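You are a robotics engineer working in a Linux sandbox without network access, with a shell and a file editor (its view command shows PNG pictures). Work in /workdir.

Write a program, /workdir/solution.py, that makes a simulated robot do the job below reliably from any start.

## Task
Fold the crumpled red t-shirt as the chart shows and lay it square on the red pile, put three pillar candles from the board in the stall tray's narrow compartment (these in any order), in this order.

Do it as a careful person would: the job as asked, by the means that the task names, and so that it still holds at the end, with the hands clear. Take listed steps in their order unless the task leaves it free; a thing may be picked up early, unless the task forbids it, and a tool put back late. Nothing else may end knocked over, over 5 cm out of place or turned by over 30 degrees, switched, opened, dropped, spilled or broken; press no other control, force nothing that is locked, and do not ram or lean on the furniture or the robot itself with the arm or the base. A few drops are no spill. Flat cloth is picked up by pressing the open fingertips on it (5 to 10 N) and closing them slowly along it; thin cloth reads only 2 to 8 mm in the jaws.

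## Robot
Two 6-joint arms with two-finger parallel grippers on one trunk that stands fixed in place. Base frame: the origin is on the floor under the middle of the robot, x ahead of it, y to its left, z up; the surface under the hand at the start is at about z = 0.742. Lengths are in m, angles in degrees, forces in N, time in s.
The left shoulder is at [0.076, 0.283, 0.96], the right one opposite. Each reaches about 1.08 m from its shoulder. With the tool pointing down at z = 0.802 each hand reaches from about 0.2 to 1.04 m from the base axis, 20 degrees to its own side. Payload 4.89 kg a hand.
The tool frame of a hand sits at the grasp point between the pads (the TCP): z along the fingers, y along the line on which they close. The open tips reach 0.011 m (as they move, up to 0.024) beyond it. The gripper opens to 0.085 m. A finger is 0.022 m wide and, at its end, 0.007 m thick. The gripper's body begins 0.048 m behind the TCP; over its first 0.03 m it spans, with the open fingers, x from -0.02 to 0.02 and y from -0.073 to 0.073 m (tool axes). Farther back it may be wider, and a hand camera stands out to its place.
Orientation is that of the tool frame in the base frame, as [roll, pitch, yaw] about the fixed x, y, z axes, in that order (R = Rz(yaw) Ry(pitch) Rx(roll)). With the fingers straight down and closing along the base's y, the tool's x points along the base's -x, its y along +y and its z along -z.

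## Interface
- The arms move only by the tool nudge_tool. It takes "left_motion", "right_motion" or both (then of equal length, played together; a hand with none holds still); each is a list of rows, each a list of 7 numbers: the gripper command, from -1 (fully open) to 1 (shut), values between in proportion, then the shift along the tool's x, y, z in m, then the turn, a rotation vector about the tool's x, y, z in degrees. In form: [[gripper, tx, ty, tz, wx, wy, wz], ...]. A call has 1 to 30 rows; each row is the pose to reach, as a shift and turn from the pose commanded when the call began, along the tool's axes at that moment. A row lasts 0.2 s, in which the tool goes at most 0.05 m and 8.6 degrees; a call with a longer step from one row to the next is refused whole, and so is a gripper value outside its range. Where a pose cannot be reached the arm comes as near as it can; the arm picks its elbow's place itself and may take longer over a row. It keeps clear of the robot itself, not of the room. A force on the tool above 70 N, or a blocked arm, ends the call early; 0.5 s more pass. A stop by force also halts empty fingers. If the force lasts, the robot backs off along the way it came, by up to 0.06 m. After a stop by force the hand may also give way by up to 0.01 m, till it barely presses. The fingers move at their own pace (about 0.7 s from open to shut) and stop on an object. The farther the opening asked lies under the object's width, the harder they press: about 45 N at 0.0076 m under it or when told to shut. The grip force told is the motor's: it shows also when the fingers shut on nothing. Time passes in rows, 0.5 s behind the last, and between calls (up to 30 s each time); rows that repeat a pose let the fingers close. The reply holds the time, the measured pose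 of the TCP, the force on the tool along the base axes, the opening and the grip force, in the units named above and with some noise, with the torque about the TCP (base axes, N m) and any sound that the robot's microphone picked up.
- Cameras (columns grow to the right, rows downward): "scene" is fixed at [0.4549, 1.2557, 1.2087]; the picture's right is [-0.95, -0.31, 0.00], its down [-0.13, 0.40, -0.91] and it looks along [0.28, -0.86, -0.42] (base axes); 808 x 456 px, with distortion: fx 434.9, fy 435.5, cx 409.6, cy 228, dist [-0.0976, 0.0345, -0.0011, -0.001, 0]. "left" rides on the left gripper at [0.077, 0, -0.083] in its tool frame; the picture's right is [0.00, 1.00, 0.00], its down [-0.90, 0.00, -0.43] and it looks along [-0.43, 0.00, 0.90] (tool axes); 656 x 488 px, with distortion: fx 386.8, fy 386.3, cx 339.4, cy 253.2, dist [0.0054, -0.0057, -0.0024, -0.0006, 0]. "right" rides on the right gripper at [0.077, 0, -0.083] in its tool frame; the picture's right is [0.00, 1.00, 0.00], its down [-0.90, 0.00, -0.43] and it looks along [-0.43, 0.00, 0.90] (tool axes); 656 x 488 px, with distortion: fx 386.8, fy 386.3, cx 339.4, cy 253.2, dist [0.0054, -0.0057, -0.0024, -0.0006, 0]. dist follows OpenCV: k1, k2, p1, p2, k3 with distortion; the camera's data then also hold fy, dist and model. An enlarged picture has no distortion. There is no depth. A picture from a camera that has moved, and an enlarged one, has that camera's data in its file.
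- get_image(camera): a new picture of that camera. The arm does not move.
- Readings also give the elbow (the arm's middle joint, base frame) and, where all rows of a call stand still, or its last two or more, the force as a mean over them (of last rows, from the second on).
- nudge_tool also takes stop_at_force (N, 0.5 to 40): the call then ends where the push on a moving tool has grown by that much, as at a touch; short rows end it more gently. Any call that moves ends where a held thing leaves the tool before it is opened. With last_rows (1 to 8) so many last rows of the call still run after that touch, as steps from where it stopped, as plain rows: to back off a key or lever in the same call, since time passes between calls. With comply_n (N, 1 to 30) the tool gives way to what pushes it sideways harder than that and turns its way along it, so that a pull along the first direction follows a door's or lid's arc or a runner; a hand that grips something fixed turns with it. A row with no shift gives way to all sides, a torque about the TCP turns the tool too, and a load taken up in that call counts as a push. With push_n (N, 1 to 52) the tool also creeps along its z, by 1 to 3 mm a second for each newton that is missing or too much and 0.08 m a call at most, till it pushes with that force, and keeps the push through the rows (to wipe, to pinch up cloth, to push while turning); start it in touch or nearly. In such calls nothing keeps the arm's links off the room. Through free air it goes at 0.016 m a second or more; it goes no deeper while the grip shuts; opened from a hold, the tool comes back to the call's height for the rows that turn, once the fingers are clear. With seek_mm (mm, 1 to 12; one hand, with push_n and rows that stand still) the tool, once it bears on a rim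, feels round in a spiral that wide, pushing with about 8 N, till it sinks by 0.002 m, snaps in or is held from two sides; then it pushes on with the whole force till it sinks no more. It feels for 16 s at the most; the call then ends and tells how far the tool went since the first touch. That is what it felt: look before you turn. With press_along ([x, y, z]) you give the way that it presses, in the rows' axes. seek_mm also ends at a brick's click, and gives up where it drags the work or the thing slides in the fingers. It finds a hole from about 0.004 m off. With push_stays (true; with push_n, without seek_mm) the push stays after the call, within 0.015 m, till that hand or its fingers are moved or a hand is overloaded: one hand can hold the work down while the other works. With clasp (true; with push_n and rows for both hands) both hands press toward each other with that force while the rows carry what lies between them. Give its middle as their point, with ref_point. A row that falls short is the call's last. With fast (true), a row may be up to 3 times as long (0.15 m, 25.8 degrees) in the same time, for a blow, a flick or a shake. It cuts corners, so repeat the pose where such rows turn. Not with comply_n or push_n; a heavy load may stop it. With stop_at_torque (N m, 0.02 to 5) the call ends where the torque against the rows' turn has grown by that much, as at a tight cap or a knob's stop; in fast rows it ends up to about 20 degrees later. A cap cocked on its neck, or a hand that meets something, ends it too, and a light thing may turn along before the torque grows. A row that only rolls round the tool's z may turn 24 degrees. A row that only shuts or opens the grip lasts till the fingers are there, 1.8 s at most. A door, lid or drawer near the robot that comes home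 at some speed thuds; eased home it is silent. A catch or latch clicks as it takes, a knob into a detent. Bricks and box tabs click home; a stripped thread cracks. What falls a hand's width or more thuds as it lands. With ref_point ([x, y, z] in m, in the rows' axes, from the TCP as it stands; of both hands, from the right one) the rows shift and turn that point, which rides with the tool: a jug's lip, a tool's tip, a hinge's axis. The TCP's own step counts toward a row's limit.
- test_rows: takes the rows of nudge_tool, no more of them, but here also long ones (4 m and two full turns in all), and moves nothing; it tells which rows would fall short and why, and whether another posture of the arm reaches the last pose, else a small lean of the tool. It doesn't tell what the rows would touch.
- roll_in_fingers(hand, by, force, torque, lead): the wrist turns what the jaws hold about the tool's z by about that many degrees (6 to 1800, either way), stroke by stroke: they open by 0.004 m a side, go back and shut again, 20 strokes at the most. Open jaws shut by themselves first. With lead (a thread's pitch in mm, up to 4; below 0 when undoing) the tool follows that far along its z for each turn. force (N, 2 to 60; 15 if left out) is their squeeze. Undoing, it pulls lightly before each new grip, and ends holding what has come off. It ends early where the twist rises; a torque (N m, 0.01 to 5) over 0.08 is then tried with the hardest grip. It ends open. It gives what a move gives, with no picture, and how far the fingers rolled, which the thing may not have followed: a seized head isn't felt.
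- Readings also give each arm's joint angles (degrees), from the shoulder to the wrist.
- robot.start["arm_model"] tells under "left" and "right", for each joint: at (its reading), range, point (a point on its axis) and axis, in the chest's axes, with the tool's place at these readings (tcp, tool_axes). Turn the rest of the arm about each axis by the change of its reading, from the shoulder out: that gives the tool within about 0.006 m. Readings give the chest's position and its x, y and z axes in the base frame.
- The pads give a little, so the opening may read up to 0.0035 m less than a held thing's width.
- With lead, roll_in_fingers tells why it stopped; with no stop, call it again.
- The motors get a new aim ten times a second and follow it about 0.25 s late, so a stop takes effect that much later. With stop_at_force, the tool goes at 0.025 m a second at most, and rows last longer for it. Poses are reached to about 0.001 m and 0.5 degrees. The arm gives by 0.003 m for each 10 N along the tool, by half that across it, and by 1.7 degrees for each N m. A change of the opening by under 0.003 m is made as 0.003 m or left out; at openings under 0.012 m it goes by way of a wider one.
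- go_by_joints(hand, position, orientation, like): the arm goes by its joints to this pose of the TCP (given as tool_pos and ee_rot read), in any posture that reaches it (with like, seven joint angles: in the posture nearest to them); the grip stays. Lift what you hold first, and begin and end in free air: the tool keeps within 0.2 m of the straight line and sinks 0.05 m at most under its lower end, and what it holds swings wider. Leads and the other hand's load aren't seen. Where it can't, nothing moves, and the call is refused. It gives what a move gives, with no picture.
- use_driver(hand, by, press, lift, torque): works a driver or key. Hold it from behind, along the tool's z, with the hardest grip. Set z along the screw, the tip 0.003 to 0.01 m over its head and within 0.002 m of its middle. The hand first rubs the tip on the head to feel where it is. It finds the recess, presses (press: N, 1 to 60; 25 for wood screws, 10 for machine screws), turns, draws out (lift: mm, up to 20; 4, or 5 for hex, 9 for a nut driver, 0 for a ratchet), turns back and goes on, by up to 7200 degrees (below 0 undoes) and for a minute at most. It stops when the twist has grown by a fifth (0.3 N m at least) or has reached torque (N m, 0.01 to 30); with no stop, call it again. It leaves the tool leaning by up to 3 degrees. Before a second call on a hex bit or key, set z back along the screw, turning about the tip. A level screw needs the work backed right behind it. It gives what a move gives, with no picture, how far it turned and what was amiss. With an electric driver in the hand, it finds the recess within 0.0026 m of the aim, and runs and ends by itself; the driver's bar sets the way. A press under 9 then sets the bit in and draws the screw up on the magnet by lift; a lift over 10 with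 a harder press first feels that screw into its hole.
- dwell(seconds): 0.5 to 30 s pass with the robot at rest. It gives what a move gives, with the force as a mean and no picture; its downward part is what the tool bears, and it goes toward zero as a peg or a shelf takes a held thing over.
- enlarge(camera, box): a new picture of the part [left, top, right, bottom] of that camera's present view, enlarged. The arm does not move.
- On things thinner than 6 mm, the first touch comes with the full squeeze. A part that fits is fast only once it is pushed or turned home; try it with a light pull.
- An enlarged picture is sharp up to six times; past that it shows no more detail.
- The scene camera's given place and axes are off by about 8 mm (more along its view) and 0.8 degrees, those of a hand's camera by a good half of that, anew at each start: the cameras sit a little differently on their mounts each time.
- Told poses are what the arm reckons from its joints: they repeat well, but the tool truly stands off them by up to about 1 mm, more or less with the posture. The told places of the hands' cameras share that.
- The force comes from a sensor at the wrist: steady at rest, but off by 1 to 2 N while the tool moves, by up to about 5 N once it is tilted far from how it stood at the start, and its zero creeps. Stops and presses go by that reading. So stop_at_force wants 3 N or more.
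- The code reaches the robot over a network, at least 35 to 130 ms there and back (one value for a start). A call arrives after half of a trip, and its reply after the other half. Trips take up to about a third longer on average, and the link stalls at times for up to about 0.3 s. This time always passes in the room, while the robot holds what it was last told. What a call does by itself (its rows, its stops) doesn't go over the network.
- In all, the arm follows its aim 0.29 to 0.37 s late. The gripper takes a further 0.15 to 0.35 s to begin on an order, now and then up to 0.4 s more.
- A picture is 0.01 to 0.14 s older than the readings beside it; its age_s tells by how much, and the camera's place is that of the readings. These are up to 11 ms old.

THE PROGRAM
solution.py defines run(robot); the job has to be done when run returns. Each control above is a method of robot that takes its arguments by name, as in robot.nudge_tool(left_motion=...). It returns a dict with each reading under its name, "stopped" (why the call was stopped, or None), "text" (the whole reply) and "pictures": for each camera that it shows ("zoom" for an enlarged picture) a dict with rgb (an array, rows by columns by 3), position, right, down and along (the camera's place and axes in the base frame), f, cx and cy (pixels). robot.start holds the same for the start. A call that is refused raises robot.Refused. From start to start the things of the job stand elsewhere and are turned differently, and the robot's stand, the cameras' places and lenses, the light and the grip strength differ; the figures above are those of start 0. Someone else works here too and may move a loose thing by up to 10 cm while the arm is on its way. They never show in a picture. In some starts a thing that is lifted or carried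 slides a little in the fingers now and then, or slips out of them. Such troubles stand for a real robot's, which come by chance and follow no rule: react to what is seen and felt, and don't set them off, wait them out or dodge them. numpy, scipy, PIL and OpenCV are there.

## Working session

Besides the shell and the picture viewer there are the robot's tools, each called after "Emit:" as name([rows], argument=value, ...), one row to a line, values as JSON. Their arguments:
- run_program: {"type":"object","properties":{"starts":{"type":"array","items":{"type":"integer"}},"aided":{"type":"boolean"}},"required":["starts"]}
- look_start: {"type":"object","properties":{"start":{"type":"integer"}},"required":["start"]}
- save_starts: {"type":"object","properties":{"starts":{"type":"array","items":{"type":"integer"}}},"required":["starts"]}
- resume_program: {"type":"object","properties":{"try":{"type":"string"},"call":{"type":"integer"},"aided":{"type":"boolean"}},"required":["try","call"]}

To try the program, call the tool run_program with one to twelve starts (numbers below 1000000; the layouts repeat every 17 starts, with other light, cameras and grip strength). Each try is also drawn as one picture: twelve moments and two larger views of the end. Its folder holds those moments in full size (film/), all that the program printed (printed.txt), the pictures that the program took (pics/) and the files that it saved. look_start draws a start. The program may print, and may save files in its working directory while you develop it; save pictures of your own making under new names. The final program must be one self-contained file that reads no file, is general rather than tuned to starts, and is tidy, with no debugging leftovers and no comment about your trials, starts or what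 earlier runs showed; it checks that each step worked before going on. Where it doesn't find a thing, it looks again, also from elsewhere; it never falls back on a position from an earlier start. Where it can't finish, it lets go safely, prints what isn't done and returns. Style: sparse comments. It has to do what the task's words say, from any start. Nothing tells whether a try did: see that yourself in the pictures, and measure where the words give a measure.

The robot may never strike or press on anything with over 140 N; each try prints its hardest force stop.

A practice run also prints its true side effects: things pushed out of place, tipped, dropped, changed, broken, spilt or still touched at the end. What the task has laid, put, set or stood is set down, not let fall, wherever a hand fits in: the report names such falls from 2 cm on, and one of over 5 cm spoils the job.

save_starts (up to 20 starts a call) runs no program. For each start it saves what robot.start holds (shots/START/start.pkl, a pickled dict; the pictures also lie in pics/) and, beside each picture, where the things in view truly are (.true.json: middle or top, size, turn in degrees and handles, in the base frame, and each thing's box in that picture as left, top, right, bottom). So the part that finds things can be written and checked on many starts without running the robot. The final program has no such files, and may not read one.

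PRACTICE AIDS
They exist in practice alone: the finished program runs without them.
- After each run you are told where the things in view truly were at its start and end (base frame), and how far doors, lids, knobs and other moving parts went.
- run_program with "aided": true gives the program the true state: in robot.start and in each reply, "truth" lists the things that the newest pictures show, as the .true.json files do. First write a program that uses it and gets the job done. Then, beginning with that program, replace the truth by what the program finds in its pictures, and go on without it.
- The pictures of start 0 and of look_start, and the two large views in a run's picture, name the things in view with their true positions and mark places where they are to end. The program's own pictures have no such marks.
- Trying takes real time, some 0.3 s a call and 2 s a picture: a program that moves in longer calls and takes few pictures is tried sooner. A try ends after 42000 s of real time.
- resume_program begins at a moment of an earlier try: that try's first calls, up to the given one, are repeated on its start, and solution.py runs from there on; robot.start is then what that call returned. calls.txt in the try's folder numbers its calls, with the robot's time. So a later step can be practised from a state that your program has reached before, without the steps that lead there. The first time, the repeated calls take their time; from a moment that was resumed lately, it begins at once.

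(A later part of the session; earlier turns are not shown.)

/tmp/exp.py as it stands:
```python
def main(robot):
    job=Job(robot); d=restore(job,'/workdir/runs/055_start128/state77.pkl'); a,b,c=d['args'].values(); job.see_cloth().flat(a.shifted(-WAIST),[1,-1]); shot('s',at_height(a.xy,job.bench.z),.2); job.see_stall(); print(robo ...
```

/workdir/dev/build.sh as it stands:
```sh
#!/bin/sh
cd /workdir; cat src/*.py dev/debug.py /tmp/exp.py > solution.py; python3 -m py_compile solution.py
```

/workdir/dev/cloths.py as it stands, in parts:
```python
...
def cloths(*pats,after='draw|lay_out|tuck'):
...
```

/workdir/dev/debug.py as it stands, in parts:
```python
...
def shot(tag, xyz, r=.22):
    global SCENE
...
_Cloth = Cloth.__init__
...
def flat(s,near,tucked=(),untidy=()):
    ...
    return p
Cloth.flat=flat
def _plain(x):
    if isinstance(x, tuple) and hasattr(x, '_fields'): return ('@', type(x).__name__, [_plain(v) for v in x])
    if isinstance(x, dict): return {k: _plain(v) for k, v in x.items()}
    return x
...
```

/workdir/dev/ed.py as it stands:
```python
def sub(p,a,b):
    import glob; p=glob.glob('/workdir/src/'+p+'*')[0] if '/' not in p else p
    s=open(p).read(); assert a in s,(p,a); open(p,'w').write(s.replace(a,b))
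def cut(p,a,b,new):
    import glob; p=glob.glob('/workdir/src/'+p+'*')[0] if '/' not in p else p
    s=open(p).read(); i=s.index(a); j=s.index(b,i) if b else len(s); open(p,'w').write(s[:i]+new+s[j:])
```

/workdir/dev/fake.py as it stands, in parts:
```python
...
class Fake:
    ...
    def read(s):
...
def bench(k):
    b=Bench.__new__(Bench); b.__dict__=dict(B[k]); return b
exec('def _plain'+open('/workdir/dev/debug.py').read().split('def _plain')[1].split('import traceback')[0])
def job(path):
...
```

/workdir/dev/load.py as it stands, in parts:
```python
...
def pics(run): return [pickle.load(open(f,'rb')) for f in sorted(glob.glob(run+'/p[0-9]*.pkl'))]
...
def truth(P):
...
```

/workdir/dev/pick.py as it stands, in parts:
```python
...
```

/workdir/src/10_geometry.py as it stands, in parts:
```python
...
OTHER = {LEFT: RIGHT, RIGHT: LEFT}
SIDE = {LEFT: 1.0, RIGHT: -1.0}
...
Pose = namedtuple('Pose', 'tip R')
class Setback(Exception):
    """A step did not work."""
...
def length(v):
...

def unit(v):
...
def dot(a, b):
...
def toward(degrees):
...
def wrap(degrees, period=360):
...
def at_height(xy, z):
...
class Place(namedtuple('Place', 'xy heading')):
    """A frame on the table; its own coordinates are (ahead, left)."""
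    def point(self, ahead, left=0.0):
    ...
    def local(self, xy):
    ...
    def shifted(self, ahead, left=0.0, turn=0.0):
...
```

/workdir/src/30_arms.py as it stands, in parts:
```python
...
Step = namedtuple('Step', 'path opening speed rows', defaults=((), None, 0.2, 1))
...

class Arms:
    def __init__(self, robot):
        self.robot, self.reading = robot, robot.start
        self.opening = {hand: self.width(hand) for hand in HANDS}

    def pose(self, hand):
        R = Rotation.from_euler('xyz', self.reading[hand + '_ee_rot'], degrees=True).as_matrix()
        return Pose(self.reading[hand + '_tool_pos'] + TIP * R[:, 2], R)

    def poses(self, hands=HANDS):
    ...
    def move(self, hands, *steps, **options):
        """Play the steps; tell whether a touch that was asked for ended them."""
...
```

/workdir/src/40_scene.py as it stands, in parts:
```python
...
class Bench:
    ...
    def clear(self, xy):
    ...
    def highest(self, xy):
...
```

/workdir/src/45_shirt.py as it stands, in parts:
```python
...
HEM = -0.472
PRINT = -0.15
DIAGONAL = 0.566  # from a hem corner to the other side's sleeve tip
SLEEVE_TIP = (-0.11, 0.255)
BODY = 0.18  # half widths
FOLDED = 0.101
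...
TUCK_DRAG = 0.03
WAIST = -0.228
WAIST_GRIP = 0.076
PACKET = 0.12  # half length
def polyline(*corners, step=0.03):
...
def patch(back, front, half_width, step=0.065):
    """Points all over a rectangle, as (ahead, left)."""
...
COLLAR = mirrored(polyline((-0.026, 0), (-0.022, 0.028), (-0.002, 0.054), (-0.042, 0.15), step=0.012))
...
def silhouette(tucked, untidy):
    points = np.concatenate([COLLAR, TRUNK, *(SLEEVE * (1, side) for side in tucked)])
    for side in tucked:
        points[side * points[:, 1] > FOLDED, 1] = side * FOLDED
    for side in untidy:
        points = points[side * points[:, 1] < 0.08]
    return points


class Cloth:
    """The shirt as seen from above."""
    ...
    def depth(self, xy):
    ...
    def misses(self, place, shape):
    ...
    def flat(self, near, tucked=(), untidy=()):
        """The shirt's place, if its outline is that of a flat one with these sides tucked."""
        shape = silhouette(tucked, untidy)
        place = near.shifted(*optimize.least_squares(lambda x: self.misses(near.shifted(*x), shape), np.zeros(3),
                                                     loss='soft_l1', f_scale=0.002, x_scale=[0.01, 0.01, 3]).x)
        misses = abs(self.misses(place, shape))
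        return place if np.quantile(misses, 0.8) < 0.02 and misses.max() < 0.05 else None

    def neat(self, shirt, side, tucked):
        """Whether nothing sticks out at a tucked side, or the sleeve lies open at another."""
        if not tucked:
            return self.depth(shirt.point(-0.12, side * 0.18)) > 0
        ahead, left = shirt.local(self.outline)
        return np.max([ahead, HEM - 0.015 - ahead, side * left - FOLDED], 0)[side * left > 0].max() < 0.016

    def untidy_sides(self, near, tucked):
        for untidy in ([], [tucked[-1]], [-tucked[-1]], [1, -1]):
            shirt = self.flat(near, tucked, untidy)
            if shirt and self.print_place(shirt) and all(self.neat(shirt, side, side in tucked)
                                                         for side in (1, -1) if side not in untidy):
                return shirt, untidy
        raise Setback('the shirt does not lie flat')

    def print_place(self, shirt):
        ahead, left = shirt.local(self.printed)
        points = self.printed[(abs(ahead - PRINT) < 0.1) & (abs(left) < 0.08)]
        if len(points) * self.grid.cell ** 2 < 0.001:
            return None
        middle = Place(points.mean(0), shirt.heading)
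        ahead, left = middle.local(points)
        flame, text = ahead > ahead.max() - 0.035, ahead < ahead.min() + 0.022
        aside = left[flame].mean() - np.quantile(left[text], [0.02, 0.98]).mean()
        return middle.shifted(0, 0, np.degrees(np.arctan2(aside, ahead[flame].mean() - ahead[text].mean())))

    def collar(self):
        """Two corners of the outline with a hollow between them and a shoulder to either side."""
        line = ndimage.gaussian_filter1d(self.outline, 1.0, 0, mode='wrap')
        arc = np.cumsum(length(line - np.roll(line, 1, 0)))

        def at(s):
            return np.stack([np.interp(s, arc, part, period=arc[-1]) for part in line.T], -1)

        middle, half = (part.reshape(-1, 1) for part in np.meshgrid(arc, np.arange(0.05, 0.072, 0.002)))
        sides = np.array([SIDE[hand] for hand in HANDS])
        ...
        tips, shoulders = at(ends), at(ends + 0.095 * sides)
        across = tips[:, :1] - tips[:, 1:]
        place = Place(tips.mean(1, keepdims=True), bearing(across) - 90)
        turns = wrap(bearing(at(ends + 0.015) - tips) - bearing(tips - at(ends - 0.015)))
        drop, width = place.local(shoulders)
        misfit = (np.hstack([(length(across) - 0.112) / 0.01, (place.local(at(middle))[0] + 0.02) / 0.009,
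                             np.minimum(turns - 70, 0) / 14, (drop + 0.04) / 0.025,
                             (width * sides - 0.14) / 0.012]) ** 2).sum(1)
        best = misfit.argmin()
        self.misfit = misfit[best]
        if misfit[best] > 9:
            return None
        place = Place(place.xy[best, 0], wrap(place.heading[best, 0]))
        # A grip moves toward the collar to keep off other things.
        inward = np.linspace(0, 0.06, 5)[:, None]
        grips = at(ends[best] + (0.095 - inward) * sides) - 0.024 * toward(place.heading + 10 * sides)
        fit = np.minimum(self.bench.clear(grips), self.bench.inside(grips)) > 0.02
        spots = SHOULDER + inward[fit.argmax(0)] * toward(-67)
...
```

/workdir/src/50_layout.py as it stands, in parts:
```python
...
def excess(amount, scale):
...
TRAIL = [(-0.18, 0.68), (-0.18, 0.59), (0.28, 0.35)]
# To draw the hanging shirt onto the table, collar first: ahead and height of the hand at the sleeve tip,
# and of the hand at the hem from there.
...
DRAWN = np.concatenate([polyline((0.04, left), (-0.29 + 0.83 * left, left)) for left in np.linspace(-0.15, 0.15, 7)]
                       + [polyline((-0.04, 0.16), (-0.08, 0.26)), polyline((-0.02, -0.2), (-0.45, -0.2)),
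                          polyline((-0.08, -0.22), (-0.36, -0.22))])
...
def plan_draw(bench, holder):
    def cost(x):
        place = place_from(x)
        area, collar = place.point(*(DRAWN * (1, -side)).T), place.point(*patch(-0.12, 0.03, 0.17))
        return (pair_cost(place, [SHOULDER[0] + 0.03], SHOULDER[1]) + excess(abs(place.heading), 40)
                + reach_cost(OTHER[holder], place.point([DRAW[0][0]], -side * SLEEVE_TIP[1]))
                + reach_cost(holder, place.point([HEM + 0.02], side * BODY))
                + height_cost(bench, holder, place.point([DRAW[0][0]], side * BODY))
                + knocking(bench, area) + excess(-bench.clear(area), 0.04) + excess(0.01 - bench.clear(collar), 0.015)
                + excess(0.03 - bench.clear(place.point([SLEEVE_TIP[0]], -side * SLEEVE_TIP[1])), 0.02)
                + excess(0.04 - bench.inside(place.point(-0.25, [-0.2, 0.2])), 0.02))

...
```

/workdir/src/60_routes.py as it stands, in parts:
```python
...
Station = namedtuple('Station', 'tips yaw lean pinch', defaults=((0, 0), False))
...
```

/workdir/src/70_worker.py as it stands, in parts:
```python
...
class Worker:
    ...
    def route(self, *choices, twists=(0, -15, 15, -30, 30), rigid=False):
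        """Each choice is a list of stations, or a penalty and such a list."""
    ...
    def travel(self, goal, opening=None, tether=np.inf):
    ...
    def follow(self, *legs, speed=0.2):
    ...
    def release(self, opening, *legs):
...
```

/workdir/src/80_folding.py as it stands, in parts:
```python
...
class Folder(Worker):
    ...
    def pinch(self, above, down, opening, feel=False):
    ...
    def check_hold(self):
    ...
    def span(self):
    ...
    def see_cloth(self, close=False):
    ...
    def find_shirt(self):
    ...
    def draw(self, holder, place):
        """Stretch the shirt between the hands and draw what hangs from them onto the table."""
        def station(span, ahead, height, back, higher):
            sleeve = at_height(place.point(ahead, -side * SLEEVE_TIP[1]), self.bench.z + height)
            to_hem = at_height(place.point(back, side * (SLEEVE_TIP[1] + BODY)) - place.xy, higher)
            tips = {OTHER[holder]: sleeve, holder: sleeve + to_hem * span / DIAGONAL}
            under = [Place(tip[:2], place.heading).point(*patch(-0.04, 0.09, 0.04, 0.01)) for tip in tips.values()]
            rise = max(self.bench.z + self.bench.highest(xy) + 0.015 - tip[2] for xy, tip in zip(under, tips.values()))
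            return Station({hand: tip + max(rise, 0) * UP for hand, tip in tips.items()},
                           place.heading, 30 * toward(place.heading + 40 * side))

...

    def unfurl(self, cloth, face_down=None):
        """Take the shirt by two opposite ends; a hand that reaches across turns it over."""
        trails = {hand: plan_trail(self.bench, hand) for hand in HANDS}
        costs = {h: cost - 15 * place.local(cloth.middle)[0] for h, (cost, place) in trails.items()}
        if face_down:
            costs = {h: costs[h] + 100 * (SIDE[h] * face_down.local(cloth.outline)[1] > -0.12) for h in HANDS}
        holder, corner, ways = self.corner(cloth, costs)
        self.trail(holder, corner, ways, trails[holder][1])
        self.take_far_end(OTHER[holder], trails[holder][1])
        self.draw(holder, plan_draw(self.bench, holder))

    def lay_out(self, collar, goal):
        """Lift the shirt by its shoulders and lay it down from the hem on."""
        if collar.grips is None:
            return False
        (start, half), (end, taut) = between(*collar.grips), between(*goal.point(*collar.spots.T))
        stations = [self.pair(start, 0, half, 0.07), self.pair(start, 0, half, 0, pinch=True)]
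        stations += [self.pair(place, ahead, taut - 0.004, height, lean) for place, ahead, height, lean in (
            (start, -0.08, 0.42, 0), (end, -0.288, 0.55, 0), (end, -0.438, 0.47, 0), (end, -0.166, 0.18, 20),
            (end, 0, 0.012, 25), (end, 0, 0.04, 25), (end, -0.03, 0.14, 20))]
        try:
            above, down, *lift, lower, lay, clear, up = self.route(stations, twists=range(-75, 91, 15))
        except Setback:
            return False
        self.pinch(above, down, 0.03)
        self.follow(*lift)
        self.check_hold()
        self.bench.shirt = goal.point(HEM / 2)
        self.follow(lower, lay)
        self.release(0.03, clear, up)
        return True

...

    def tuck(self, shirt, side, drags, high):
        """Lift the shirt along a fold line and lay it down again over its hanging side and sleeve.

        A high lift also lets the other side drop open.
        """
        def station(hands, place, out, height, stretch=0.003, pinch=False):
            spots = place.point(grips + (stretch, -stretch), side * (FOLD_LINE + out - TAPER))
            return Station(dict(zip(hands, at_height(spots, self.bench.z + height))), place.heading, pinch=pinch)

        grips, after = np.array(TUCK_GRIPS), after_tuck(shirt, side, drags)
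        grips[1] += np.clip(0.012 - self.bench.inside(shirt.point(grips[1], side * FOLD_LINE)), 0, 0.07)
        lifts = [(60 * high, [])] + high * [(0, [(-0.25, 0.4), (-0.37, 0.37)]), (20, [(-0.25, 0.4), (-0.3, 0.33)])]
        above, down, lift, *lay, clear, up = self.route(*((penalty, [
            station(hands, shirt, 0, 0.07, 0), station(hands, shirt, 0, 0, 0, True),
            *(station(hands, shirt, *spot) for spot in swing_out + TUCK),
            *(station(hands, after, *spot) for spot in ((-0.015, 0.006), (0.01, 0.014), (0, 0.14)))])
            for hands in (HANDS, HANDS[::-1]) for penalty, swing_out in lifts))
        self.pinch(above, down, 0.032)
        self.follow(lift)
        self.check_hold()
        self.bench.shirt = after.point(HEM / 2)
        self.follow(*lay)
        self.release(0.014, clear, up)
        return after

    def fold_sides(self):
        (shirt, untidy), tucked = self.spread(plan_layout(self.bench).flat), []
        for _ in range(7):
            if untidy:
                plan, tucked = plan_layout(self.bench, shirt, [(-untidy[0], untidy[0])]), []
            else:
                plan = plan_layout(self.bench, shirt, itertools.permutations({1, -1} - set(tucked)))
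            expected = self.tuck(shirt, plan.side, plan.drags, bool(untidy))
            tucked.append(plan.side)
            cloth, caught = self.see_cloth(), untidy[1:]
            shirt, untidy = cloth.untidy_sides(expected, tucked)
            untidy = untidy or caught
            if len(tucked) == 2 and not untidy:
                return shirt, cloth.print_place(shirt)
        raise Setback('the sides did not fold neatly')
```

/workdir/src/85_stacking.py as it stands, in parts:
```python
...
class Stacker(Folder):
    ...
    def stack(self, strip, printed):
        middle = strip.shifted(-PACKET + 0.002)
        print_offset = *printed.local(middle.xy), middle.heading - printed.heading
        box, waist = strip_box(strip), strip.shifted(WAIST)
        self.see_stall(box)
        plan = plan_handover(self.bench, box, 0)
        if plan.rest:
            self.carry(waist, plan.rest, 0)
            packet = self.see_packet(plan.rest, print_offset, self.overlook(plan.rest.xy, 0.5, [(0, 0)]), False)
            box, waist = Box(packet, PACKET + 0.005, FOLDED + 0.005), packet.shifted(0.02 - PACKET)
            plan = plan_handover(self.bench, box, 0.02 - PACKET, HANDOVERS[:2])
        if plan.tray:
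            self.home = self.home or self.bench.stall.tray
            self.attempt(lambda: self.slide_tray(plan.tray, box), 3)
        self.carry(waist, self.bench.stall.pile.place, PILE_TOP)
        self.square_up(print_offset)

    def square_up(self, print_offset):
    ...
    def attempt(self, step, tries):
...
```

View /tmp/a.png

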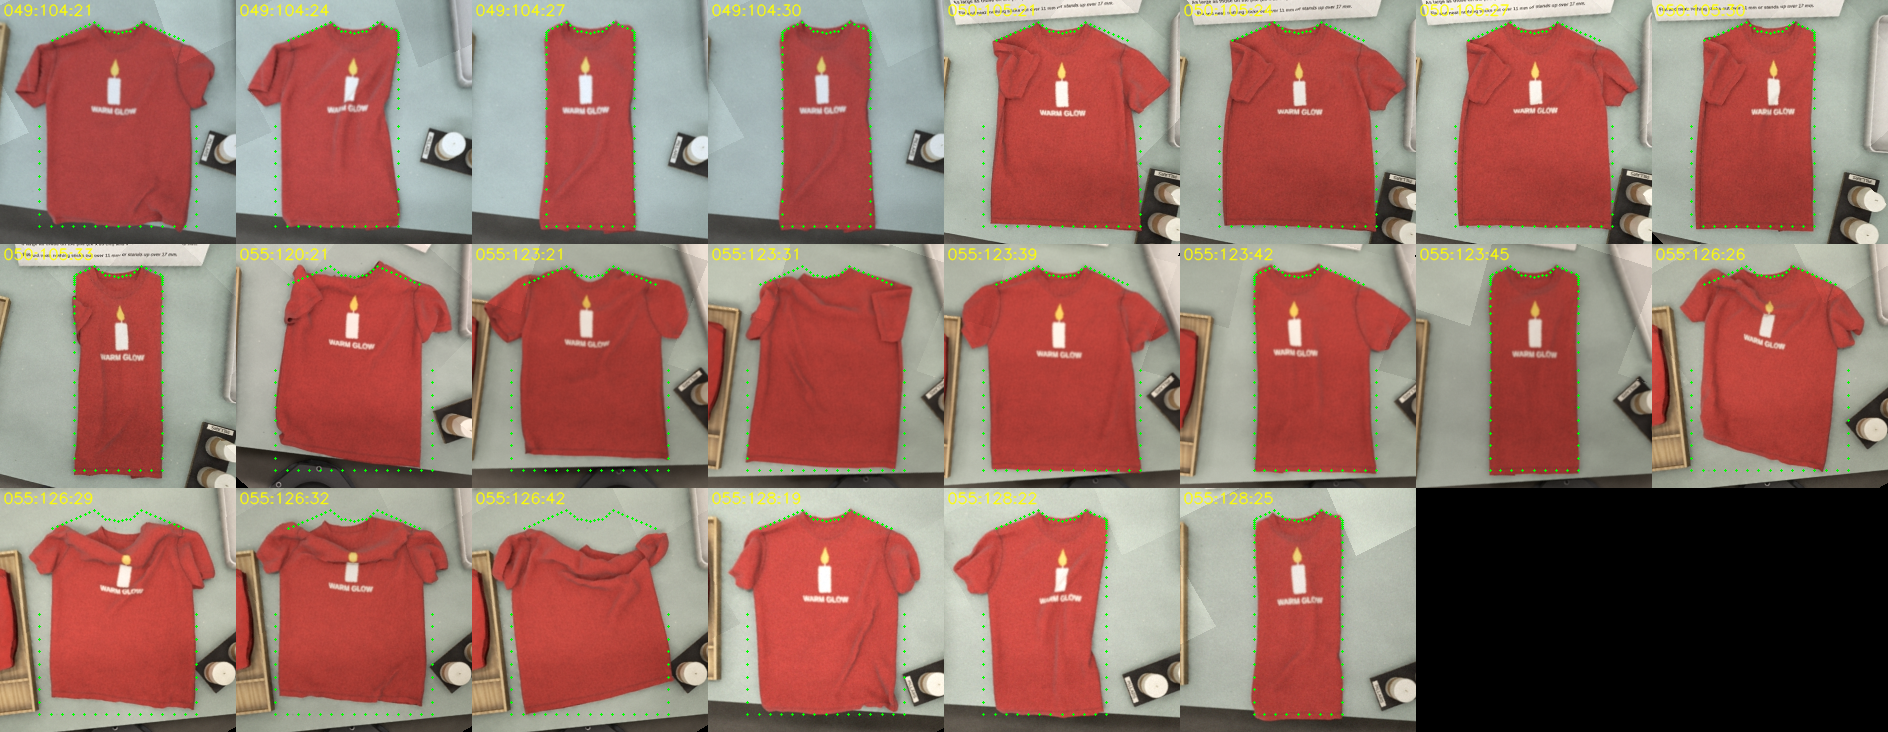

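```bash
cd /workdir && for r in 044_start1 045_start1 045_start5 056_start128 057_start128 058_start128; do echo $r; grep own_corners runs/$r/log.txt | tail -2 | cut -c1-330; done; python3 - <<'E'
exec(open('/workdir/dev/load.py').read())
P=pics('/workdir/runs/058_start128')
for p in P[::-1]:
    if p.get('truth') and p['cam']!='scene':
        for t in p['truth']:
            if 'shirt' in t['name'] or 'pile' in t['name']: print(t)
        break
E
python3 dev/pick.py 4 480 55:123:51 55:123:52 $(cd runs; for r in 056 058; do f=$(grep -l . ${r}_start128/log.txt); echo -n "$r:128:$(grep -B1 '^  collar' $f | grep '^pic' | tail -1 | cut -d' ' -f2) "; done)
```

```text
044_start1
pic 58 left main/fold_sides/see_cloth/overlook {'own_corners': [[0.407, 0.105, 0.734], [0.412, 0.017, 0.743], [0.789, 0.084, 0.737], [0.776, -0.017, 0.733]], 'neck': [0.878, 0.059, 0.734], 'top_z': 0.757}
pic 59 left main/fold_sides/see_cloth/overlook {'own_corners': [[0.407, 0.105, 0.734], [0.412, 0.017, 0.743], [0.789, 0.084, 0.737], [0.776, -0.017, 0.733]], 'neck': [0.878, 0.059, 0.734], 'top_z': 0.757}
045_start1
045_start5
056_start128
057_start128
058_start128
pic 5 left main/see_stall/overlook {'own_corners': [[0.544, -0.119, 0.722], [0.523, -0.19, 0.744], [0.907, -0.192, 0.745], [0.867, -0.259, 0.751]], 'neck': [0.976, -0.256, 0.745], 'top_z': 0.774}
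{'red t-shirt': {'name': 'red t-shirt', 'centre': [0.767, -0.22, 0.751], 'corners': [[0.542, -0.076, 0.739], [0.507, -0.272, 0.75], [0.958, -0.353, 0.758], [0.982, -0.162, 0.75]], 'top_z': 0.774, 'own_corners': [[0.544, -0.119, 0.722], [0.523, -0.19, 0.744], [0.907, -0.192, 0.745], [0.867, -0.259, 0.751]], 'lies_open': 0.51, 'ne
{'name': 'red t-shirt', 'centre': [0.767, -0.22, 0.751], 'corners': [[0.542, -0.076, 0.739], [0.507, -0.272, 0.75], [0.958, -0.353, 0.758], [0.982, -0.162, 0.75]], 'top_z': 0.774, 'own_corners': [[0.544, -0.119, 0.722], [0.523, -0.19, 0.744], [0.907, -0.192, 0.745], [0.867, -0.259, 0.751]], 'lies_open': 0.51, 'neck': [0.976, -0.256, 0.745]}
{'name': 'folded red t-shirt', 'centre': [0.877, 0.143, 0.781], 'size': [0.215, 0.244, 0.021], 'yaw': -100.0, 'tilt': 0, 'foot_top_z': [0.77, 0.791]}
```

View /tmp/a.png

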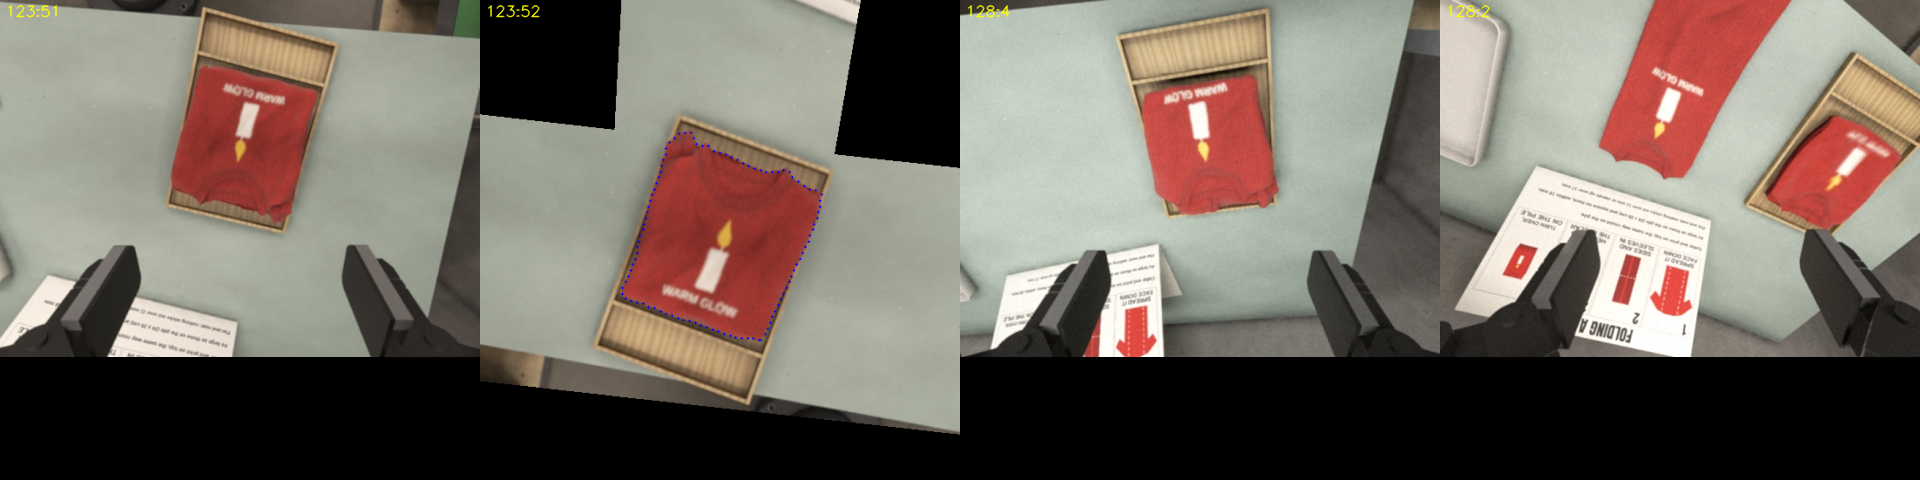

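```bash
cd /workdir && cp -r src /tmp/src_055 && cat > /tmp/e.py <<'E'
exec(open('/workdir/dev/ed.py').read())
sub('30','''class Arms:''','''def parted(poses, amount):
    """Both hands, so much farther apart."""
    return {h: Pose(tip + amount / 2 * unit(tip - poses[OTHER[h]].tip), R) for h, (tip, R) in poses.items()}


class Arms:''')
sub('45','BODY = 0.18 ','BODY = 0.172 ')
sub('45','WAIST = -0.228\nWAIST_GRIP = 0.076','WAIST = -0.237\nWAIST_GRIP = 0.057')
sub('45',"points = points[side * points[:, 1] < 0.08]","points = points[side * points[:, 1] < (0.08 if -side in untidy else 0.01)]")
sub('45',"np.quantile(misses, 0.8) < 0.02 and misses.max() < 0.05","np.quantile(misses, 0.8) < 0.015 and misses.max() < 0.04")
cut('45','    def neat(self','    def print_place','''    def neat(self, shirt, side, tucked):
        """Whether a side has its shoulder whole, and its sleeve either open or all hidden."""
        shoulder = COLLAR[abs(side * COLLAR[:, 1] - 0.05) < 0.04]
        if abs(self.misses(shirt, shoulder) - 0.002).max() > 0.014:
            return False
        if not tucked:
            return self.depth(shirt.point(-0.12, side * 0.18)) > 0
        ahead, left = shirt.local(self.outline)
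        return np.max([ahead, HEM - 0.015 - ahead, side * left - FOLDED], 0)[side * left > 0].max() < 0.016

    def fit(self, near, tucked=()):
        """The flat shirt's place and its untidy sides."""
        last = tucked[-1] if tucked else 1
        for untidy in ([], [last], [-last], [1, -1]):
            shirt = near and self.flat(near, tucked, untidy)
            if shirt and all(self.neat(shirt, side, side in tucked) for side in (1, -1) if side not in untidy):
                return shirt, untidy
        return None, []

''')
sub('45','''    def collar(self):
''','''    def collar(self, expected=None):
''')
sub('45','''        best = misfit.argmin()
''','''        if expected:
            off = np.hstack([length(place.xy - expected.xy) / 0.05, wrap(place.heading - expected.heading) / 15])
            misfit += np.minimum(dot(off, off) - 11, 0)
        best = misfit.argmin()
''')
cut('50','# To draw the hanging','DRAWN =','''# To draw the hanging shirt onto the table, collar first: the cloth's slack, ahead and height of the hand
# at the sleeve, and of the hand at the hem from there.
DRAW = [(0.016, 0.06, 0.24, 0, 0.36), (0.016, 0.05, 0.14, 0, 0.36), (0.018, -0.11, 0.025, 0, 0.36),
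        (0.04, -0.11, 0.02, -0.33, 0.02), (0.04, -0.11, 0.16, -0.33, 0.02)]
SLEEVE_GRIP = 0.22
''')
sub('50','''polyline((-0.04, 0.16), (-0.08, 0.26))''','''polyline((-0.04, 0.16), (-0.08, 0.23))''')
sub('50','''place.point([DRAW[0][0]], -side * SLEEVE_TIP[1]))''','''place.point([DRAW[0][1]], -side * SLEEVE_GRIP))''')
sub('50','''place.point([DRAW[0][0]], side * BODY))''','''place.point([DRAW[0][1]], side * SLEEVE_GRIP))''')
sub('50','''excess(0.03 - bench.clear(place.point([SLEEVE_TIP[0]], -side * SLEEVE_TIP[1])), 0.02)''','''excess(0.05 - bench.clear(place.point([-0.11, -0.05], -side * SLEEVE_GRIP)), 0.015)''')
cut('80','        def station(span, ahead','    def unfurl','''        def station(span, loose, ahead, height, back, higher):
            sleeve = at_height(place.point(ahead, -side * SLEEVE_GRIP), self.bench.z + height)
            to_hem = unit(at_height(place.point(back, side * (SLEEVE_TIP[1] + BODY)) - place.xy, higher))
            tips = {OTHER[holder]: sleeve, holder: sleeve + (span - loose) * to_hem}
            for tip in tips.values():
                under = Place(tip[:2], place.heading).point(*patch(-0.025, 0.06, 0.025, 0.01))
                tip[2] = max(tip[2], self.bench.z + self.bench.highest(under) + 0.015)
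            return Station(tips, place.heading, 30 * toward(place.heading + 40 * side))

        side = SIDE[holder]
        bar, stretch, *_ = self.route([station(self.span(), 0, *DRAW[0][1:])]
                                      + [station(DIAGONAL + 0.03, *step) for step in DRAW])
        self.travel(bar[-1], tether=self.span() + 0.005)
        self.arms.move(HANDS, Step(stretch, speed=0.025), stop_at_force=4)
        self.check_hold()
        self.bench.shirt = place.point(-0.17)
        *legs, up = self.route([station(self.span(), *step) for step in DRAW])
        self.follow(*legs)
        self.release(0.05, up)
        return place

''')
sub('80',"        self.draw(holder, plan_draw(self.bench, holder))","        return self.draw(holder, plan_draw(self.bench, holder))")
cut('80','''            above, down, *lift, lower, lay, clear, up = self.route(stations''','    def tuck(self','''            above, down, *legs = self.route(stations, twists=range(-75, 91, 15))
        except Setback:
            return False
        self.pinch(above, down, 0.03)
        self.follow(*legs[:2])
        self.arms.move(HANDS, Step([parted(legs[1][-1], 0.07)], speed=0.012), stop_at_force=3.5)
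        self.check_hold()
        spare = max(self.span() - 2 * taut - 0.012, 0)
        *lay, clear, up = ([parted(poses, spare) for poses in leg] for leg in legs[2:])
        self.bench.shirt = goal.point(HEM / 2)
        self.follow(lay[0])
        self.follow(*lay[1:])
        self.release(0.03, clear, up)
        return True

    def spread(self, goal):
        """Bring the shirt to lie flat and face up; tell where, and which sides are untidy."""
        lays, expected, cloth = 0, None, self.find_shirt()
        for _ in range(14):
            collar = cloth.collar(expected)
            shirt, untidy = cloth.fit(collar.place if collar else expected)
            if shirt and not cloth.print_place(shirt):
                lays, expected = 0, self.unfurl(cloth, face_down=shirt)
            elif shirt and lays:
                return shirt, untidy
            elif collar and lays < 2 and self.lay_out(collar, goal):
                lays, expected = lays + 1, goal
            else:
                lays, expected = 0, self.unfurl(cloth)
            cloth = self.see_cloth()
        raise Setback('the shirt would not lie flat')

''')
cut('80','''            shirt, untidy = cloth.untidy_sides(expected, tucked)''','''            untidy = untidy or caught''','''            shirt, untidy = cloth.fit(expected, tucked)
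            if not shirt or not cloth.print_place(shirt):
                break
''')
E
python3 /tmp/e.py; cat > /tmp/c.py <<'E'
exec(open('/workdir/dev/cloths.py').read())
ims=[]
for name,step,c,near,tucked in cloths(*sys.argv[1:]):
    col=None if tucked else c.collar(near)
    s,u=c.fit(col.place if col else near,tucked)
    pp=s and c.print_place(s); q=''
    if s: m=abs(c.misses(s,silhouette(tucked,u))); q='q80 %d max %d'%(1000*np.quantile(m,.8),1000*m.max())
    print(name,step,tucked,'' if tucked else 'collar %.1f'%c.misfit, s and u,q, pp and np.array(s.local(pp.xy)))
E
python3 /tmp/c.py 049 050 055
```

```text
049:104:18 draw [] collar -10.4 None  None
049:104:21 lay_out [] collar -9.7 [] q80 7 max 22 [-0.1661  0.0106]
049:104:24 tuck [-1]  [] q80 6 max 30 [-0.1604  0.0083]
049:104:27 tuck [-1, 1]  [] q80 6 max 14 [-0.1635  0.009 ]
049:104:30 tuck [-1, 1]  [1] q80 4 max 15 [-0.1664  0.0092]
049:104:35 draw [] collar 27.8 [1] q80 7 max 24 None
050:105:18 draw [] collar -6.3 [1] q80 6 max 8 [-0.1246 -0.0008]
050:105:21 lay_out [] collar -9.7 [1] q80 7 max 9 [-0.1666 -0.005 ]
050:105:24 lay_out [] collar -10.2 [1] q80 8 max 9 [-0.1654 -0.007 ]
050:105:27 lay_out [] collar -9.6 [1] q80 7 max 8 [-0.1629 -0.0072]
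050:105:30 tuck [-1]  [1] q80 7 max 10 [-0.1676 -0.0088]
050:105:33 tuck [-1, 1]  [] q80 7 max 14 [-0.1699 -0.0081]
055:120:18 draw [] collar -0.6 [1] q80 5 max 8 [-0.1207 -0.0027]
055:120:21 lay_out [] collar 15.4 [1] q80 4 max 16 [-0.1541  0.0021]
055:120:26 draw [] collar 9.7 [1, -1] q80 10 max 29 None
055:120:29 draw [] collar 10.4 [1, -1] q80 10 max 31 None
055:120:34 draw [] collar 41.6 [1, -1] q80 7 max 12 None
050:121:16 draw [] collar -5.5 [1] q80 0 max 3 None
055:123:18 draw [] collar -7.6 [1, -1] q80 4 max 12 [-0.1195  0.0119]
055:123:21 lay_out [] collar 2.9 [] q80 8 max 23 [-0.139   0.0108]
055:123:28 draw [] collar -4.6 [1, -1] q80 6 max 12 None
055:123:31 lay_out [] collar -6.0 [1] q80 5 max 10 None
055:123:36 draw [] collar -6.5 [1] q80 6 max 22 None
055:123:39 lay_out [] collar -8.5 [] q80 6 max 13 [-0.1634  0.0082]
055:123:42 tuck [1]  [] q80 7 max 12 [-0.1574  0.008 ]
055:123:45 tuck [1, -1]  [] q80 5 max 9 [-0.159 -0.002]
055:126:18 draw [] collar 3.7 [1] q80 4 max 8 None
055:126:23 draw [] collar 5.8 None  None
055:126:26 lay_out [] collar -8.6 [1] q80 7 max 27 [-0.1546 -0.0054]
055:126:29 lay_out [] collar -2.5 [1] q80 7 max 22 [-0.1308 -0.0044]
055:126:32 lay_out [] collar -3.5 None  None
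055:126:39 draw [] collar -2.1 [-1] q80 6 max 24 None
055:126:42 lay_out [] collar 16.1 [1, -1] q80 7 max 13 None
055:128:16 draw [] collar -9.1 None  None
055:128:19 lay_out [] collar -9.1 [] q80 8 max 22 [-0.1648  0.0021]
055:128:22 tuck [-1]  [] q80 8 max 30 [-0.1662  0.0009]
055:128:25 tuck [-1, 1]  [] q80 5 max 11 [-0.1652 -0.0018]
```

```bash
cd /workdir && cat > /tmp/e.py <<'E'
exec(open('/workdir/dev/ed.py').read())
sub('45','PRINT = -0.15','PRINT = -0.163')
sub('45','''        misses = abs(self.misses(place, shape))
        return place if''','''        misses, printed = abs(self.misses(place, shape)), self.print_place(place)
        if printed and np.any(abs(np.subtract(place.local(printed.xy), (PRINT, 0))) > (0.015, 0.025)):
            return None
        return place if''')
sub('45','shirt = near and self.flat','shirt = self.flat')
sub('80','cloth.fit(collar.place if collar else expected)','cloth.fit(collar.place if collar else expected) if lays else (None, [])')
sub('/workdir/dev/debug.py',"""def _plain(x):""","""_collar=Cloth.collar
def collar(s,e=None):
    c=_collar(s,e)
    if e: print('  expected collar',round(s.misfit,1),c and np.array(e.local(c.place.xy)),c and round(c.place.heading-e.heading))
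    return c
Cloth.collar=collar
_see_packet=Stacker.see_packet
def see_packet(s,expected,off,views,on_pile):
    shot('packet',at_height(expected.xy,s.bench.z+.05),.18)
    c=Cloth.__new__(Cloth); _Cloth(c,views,s.bench,on_pile); p=c.print_place(expected.shifted(PACKET))
    if p:
        p=p.shifted(*off); a,l=p.local(c.outline); print('packet',np.array(expected.local(p.xy)),'%.1f'%(p.heading-expected.heading),'ext',np.array([a.max(),a.min(),l.max(),l.min()]))
    t,q=SPY.truth.get('red t-shirt'),SPY.truth.get('folded red t-shirt')
    if t and q: print('packet true',[(round(1000*a),round(1000*b)) for k in ('corners','own_corners') for a,b in zip(*expected.local(np.array(t[k])))],'high %d'%(1000*(t['top_z']-(q['foot_top_z'][1] if on_pile else s.bench.z))))
    return _see_packet(s,expected,off,views,on_pile)
Stacker.see_packet=see_packet
def _plain(x):""")
E
python3 /tmp/e.py; python3 /tmp/c.py 055 | grep -v draw; echo "def main(robot): LIMIT[0]=2; COUNT.update(unfurl=2,tuck=5,stack=1); _run(robot)" > /tmp/batch.py; cp /tmp/batch.py /tmp/exp.py; dev/build.sh; cat /tmp/t1.py; cat dev/fake.py
```

```text
055:120:21 lay_out [] collar 15.4 [1] q80 4 max 16 [-0.1541  0.0021]
055:123:21 lay_out [] collar 2.9 None  None
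055:123:31 lay_out [] collar -6.0 [1] q80 5 max 10 None
055:123:39 lay_out [] collar -8.5 [] q80 6 max 13 [-0.1634  0.0082]
055:123:42 tuck [1]  [] q80 7 max 12 [-0.1574  0.008 ]
055:123:45 tuck [1, -1]  [] q80 5 max 9 [-0.159 -0.002]
055:126:26 lay_out [] collar -8.6 [1] q80 7 max 27 [-0.1546 -0.0054]
055:126:29 lay_out [] collar -2.5 None  None
055:126:32 lay_out [] collar -3.5 None  None
055:126:42 lay_out [] collar 16.1 [1, -1] q80 7 max 13 None
055:128:19 lay_out [] collar -9.1 [] q80 8 max 22 [-0.1648  0.0021]
055:128:22 tuck [-1]  [] q80 8 max 30 [-0.1662  0.0009]
055:128:25 tuck [-1, 1]  [] q80 5 max 11 [-0.1652 -0.0018]
exec(open('/workdir/dev/fake.py').read())
class C:
    def __init__(s,xy,h): s.outline=np.array([xy]); s.h=h; s.middle=xy
    def corners(s): return toward(np.array([s.h])),np.array([.5])
for k in map(int,sys.argv[1:] or B):
    b=bench(k)
    for h in HANDS:
        D=plan_draw(b,h);c,T=plan_trail(b,h); d=distance_from(h,b.shirt)
        print(k,h,'heap %.2f'%d,'cost %.1f'%c,T.xy.round(2),round(T.heading),'draw',D.xy.round(2),round(D.heading),end=' ')
        f=Folder(Fake()); f.bench=b; f.look=lambda h:None; t0=time.time()
        try:
            xy=b.shirt-.06*toward(outward(h,b.shirt)) if d<1.08 else D.point(-.3)
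            f.trail(*f.corner(C(xy,k*47.),{h:0}),T); o=OTHER[h]; print('%.1fs'%(time.time()-t0))
            f.overlook(T.xy,.42,[(-.03,0)],o)
            a,dn=f.route([Station({o:at_height(T.xy,b.z+z)},T.heading,pinch=True) for z in(.06,.012)]); f.pinch(a,dn,.04,True)
            f.draw(h,D)
        except Setback as e:
            import traceback; print('   FAIL',e,[(x.name,x.lineno) for x in traceback.extract_tb(e.__traceback__)])
        b.shirt=B[k]['shirt']
exec(open('/workdir/dev/load.py').read())
class Fake:
    class Refused(Exception): pass
    def __init__(s):
        s.P=dict(PARK); s.t=0; s.start=s.read()
    def read(s):
        d={'stopped':None,'text':''}
        for h in HANDS:
            d[h+'_tool_pos']=s.P[h].tip-TIP*s.P[h].R[:,2]; d[h+'_ee_rot']=Rotation.from_matrix(s.P[h].R).as_euler('xyz',degrees=True); d[h+'_gripper_width']=getattr(s,'w',.004)
        return d
    def nudge_tool(s,**kw):
        path=None
        for h in HANDS:
            if h+'_motion' in kw:
                rows=np.array(kw[h+'_motion']); p,R=s.P[h]; tcp=p-TIP*R[:,2]
                assert length(np.diff(np.vstack([[0,0,0],rows[:,1:4]]),axis=0)).max()<.05
                path=path or [dict(s.P) for _ in rows]
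                for st,r in zip(path,rows):
                    R1=R@turned(r[4:]); st[h]=Pose(tcp+R@r[1:4]+TIP*R1[:,2],R1)
        s.P=path[-1]; s.t+=.2*len(path)+.5
        m=slack(None,path).min()
        if m<-.004: st=path[slack(None,path).argmin()]; print('   SLACK %.3f'%m,[(st[h].tip.round(2),posture(h,st[h]).round(2),arm_shape(h,st[h])[1]) for h in HANDS],sys._getframe(2).f_code.co_name,sys._getframe(3).f_code.co_name)
        return s.read()
_route=best_route
def best_route(*a,**k):
    t0=time.time(); legs=_route(*a,**k)
    if 'V' in os.environ: print('  ',sys._getframe(2).f_code.co_name,'%.1fs'%(time.time()-t0),*[f"{h[0]}: {legs[1][-1][h].tip[:2].round(2)} yaw {bearing(legs[1][-1][h].R[:,1])-90:.0f} leans {[int(np.degrees(np.arccos(min(1,-l[-1][h].R[2,2])))+.5) for l in legs]}" for h in legs[0][0]])
    return legs
B=pickle.load(open('/tmp/benches.pkl','rb'))
def bench(k):
    b=Bench.__new__(Bench); b.__dict__=dict(B[k]); return b
exec('def _plain'+open('/workdir/dev/debug.py').read().split('def _plain')[1].split('import traceback')[0])
def job(path):
    f=Job(Fake()); d=restore(f,'/workdir/runs/'+path+'.pkl'); f.look=lambda h:None; return f,list(d.get('args',{}).values())
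```

```bash
cd /workdir && python3 - <<'E'
exec(open('/workdir/dev/ed.py').read())
sub('85','        self.square_up(print_offset)\n','        self.attempt(lambda: self.square_up(print_offset), 2)\n')
E
dev/build.sh; time python3 /tmp/t1.py 2>&1 | cut -c1-200 | grep -B1 -E 'FAIL|SLACK|Error'
```

```text
5 right heap 0.65 cost 0.0 [ 0.76 -0.01] -90 draw [0.9  0.07] -27 4.4s
   SLACK -0.005 [(array([ 0.75, -0.  ,  1.04]), array([-22.45,   0.73,   0.35,  -7.9 ,   1.27,   9.06]), np.float64(-0.00510542961319016)), (array([ 0.76, -0.29,  1.09]), array([ 3.24,  0.52,  0.34, 2
--
9 right heap 0.89 cost 0.1 [ 0.7  -0.18] -89 draw [ 0.89 -0.22] -13 2.2s
   SLACK -0.026 [(array([ 1.  , -0.02,  0.97]), array([-12.89,   0.78,   0.14,  40.15, -18.67,  -1.67]), np.float64(0.020620638079079545)), (array([ 0.9 , -0.44,  1.34]), array([  -7.53,    0.6 ,    0
10 left heap 1.08 cost 0.0 [0.74 0.03] 90 draw [ 0.86 -0.03] 0 1.6s
   SLACK -0.023 [(array([0.92, 0.19, 1.35]), array([-11.8 ,   0.63,   0.49,  47.87,  18.36, 176.4 ]), np.float64(-0.02279377021948318)), (array([ 0.92, -0.25,  0.99]), array([-3.16,  0.67,  0.23, 18.4
real	2m39.584s
user	2m35.558s
sys	0m2.419s
```

```bash
cd /workdir && python3 -c "
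import pickle,glob
d=pickle.load(open(sorted(glob.glob('shots/*/start.pkl'))[0],'rb'))
m=d['arm_model']['left']
print([j['range'] for j in (m['joints'] if 'joints' in m else m)] if not 'range' in m else m['range'])"
```

```text
[[-170.0, 170.0], [-95.0, 112.0], [0.0, 0.0], [2.0, 164.0], [-66.0, 273.0], [-170.0, 170.0], [-175.0, 175.0]]
```

Emit:
run_program(starts=[136,144,137,141], aided=true)

```text
start 136: the program ran to its end; ended at 236 s after 74 calls; force stops 0; side effects: none; picture: runs/059_start136/film.png
truly, at the start (base frame, m): red t-shirt middle [0.846, -0.015, 0.769], its own corners (two of the hem, then the upper outer ends) [[0.81, -0.088, 0.748], [0.754, 0.076, 0.748], [0.88, 0.046, 0.748], [0.856, -0.037, 0.748]], the middle of its top edge [0.882, 0.048, 0.748], 19% lying open; pillar candle middle [0.541, 0.056, 0.789], turned -43.0 degrees; stall tray's narrow compartment top [0.689, 0.737, 0.749], turned -102.0 degrees; pillar candle middle [0.59, 0.109, 0.789], turned -43.0 degrees; pillar candle middle [0.639, 0.161, 0.789], turned -43.0 degrees; board middle [0.583, 0.101, 0.747], turned -43.0 degrees; plastic tray middle [0.825, -0.025, 0.761], turned -98.0 degrees; folded red t-shirt middle [0.861, 0.702, 0.78], turned -101.0 degrees
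truly, at the end (base frame, m): red t-shirt middle [0.694, 0.361, 0.748], its own corners (two of the hem, then the upper outer ends) [[0.705, 0.518, 0.744], [0.93, 0.405, 0.744], [0.719, 0.116, 0.756], [0.527, 0.518, 0.724]], the middle of its top edge [0.732, 0.343, 0.75], 63% lying open; pillar candle middle [0.541, 0.056, 0.789], turned -43.0 degrees; stall tray's narrow compartment top [0.689, 0.737, 0.749], turned -102.0 degrees; pillar candle middle [0.59, 0.109, 0.789], turned -43.0 degrees; pillar candle middle [0.639, 0.161, 0.789], turned -43.0 degrees

start 144: the program ran to its end; ended at 185 s after 64 calls; force stops 0; side effects: none; picture: runs/059_start144/film.png
truly, at the start (base frame, m): red t-shirt middle [0.823, 0.08, 0.776], its own corners (two of the hem, then the upper outer ends) [[0.794, 0.004, 0.755], [0.724, 0.162, 0.755], [0.852, 0.143, 0.755], [0.835, 0.058, 0.754]], the middle of its top edge [0.854, 0.145, 0.755], 19% lying open; pillar candle middle [0.576, 0.126, 0.796], turned -56.0 degrees; stall tray's narrow compartment top [0.473, 0.814, 0.755], turned -98.0 degrees; pillar candle middle [0.456, 0.046, 0.796], turned -56.0 degrees; pillar candle middle [0.516, 0.086, 0.796], turned -56.0 degrees; board middle [0.508, 0.08, 0.754], turned -56.0 degrees; plastic tray middle [0.803, 0.068, 0.767], turned -93.0 degrees; folded red t-shirt middle [0.647, 0.79, 0.787], turned -97.0 degrees; folded red t-shirt middle [0.653, 0.787, 0.766], turned -98.0 degrees; stall tray middle [0.616, 0.795, 0.76], turned -98.0 degrees
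truly, at the end (base frame, m): red t-shirt middle [0.483, 0.519, 0.752], its own corners (two of the hem, then the upper outer ends) [[0.681, 0.438, 0.773], [0.551, 0.223, 0.753], [0.611, 0.585, 0.75], [0.447, 0.735, 0.773]], the middle of its top edge [0.391, 0.692, 0.717], 50% lying open; pillar candle middle [0.576, 0.126, 0.796], turned -56.0 degrees; stall tray's narrow compartment top [0.473, 0.814, 0.755], turned -98.0 degrees; pillar candle middle [0.456, 0.046, 0.796], turned -56.0 degrees; pillar candle middle [0.516, 0.086, 0.796], turned -56.0 degrees

start 137: the program ran to its end; ended at 402 s after 173 calls; force stops 0; side effects: none; picture: runs/059_start137/film.png
truly, at the start (base frame, m): red t-shirt middle [0.905, -0.288, 0.769], its own corners (two of the hem, then the upper outer ends) [[0.886, -0.367, 0.748], [0.795, -0.22, 0.748], [0.925, -0.222, 0.748], [0.92, -0.308, 0.747]], the middle of its top edge [0.926, -0.219, 0.748], 19% lying open; pillar candle middle [0.529, -0.227, 0.789], turned 27.0 degrees; stall tray's narrow compartment top [0.476, 0.395, 0.748], turned -85.0 degrees; pillar candle middle [0.562, -0.291, 0.789], turned 27.0 degrees; pillar candle middle [0.595, -0.355, 0.789], turned 27.0 degrees; board middle [0.566, -0.299, 0.747], turned 27.0 degrees
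truly, at the end (base frame, m): red t-shirt middle [0.641, 0.4, 0.802], its own corners (two of the hem, then the upper outer ends) [[0.754, 0.463, 0.799], [0.777, 0.344, 0.796], [0.67, 0.406, 0.795], [0.698, 0.391, 0.807]], the middle of its top edge [0.75, 0.398, 0.797], 28% lying open; pillar candle middle [0.475, 0.467, 0.786], turned 95.0 degrees; stall tray's narrow compartment top [0.476, 0.395, 0.748], turned -86.0 degrees; pillar candle middle [0.478, 0.393, 0.786], turned 5.0 degrees; pillar candle middle [0.484, 0.32, 0.786], turned 117.0 degrees; folded red t-shirt middle [0.651, 0.406, 0.78], turned -86.0 degrees; folded red t-shirt middle [0.66, 0.411, 0.759], turned -87.0 degrees; stall tray middle [0.619, 0.404, 0.754], turned -86.0 degrees

start 141: the program ran to its end; ended at 608 s after 236 calls; force stops 0; side effects: pillar2 on the floor; picture: runs/059_start141/film.png
truly, at the start (base frame, m): red t-shirt middle [0.721, -0.372, 0.767], its own corners (two of the hem, then the upper outer ends) [[0.654, -0.418, 0.746], [0.685, -0.248, 0.746], [0.78, -0.336, 0.746], [0.719, -0.396, 0.745]], the middle of its top edge [0.783, -0.335, 0.746], 19% lying open; pillar candle middle [0.501, -0.076, 0.787], turned 95.0 degrees; stall tray's narrow compartment top [0.994, 0.524, 0.746], turned -141.0 degrees; pillar candle middle [0.573, -0.07, 0.787], turned 95.0 degrees; pillar candle middle [0.429, -0.083, 0.787], turned 95.0 degrees; plastic tray middle [0.697, -0.371, 0.759], turned -127.0 degrees; board middle [0.511, -0.076, 0.745], turned 95.0 degrees
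truly, at the end (base frame, m): red t-shirt middle [1.099, 0.398, 0.801], its own corners (two of the hem, then the upper outer ends) [[1.248, 0.357, 0.797], [1.151, 0.28, 0.798], [1.148, 0.396, 0.793], [1.111, 0.347, 0.812]], the middle of its top edge [1.163, 0.309, 0.804], 27% lying open; pillar candle middle [1.06, 0.57, 0.784], turned -129.0 degrees; stall tray's narrow compartment top [0.992, 0.524, 0.746], turned -141.0 degrees; pillar candle middle [1.0, 0.522, 0.784], turned 95.0 degrees; board middle [0.511, -0.076, 0.745], turned 95.0 degrees
```

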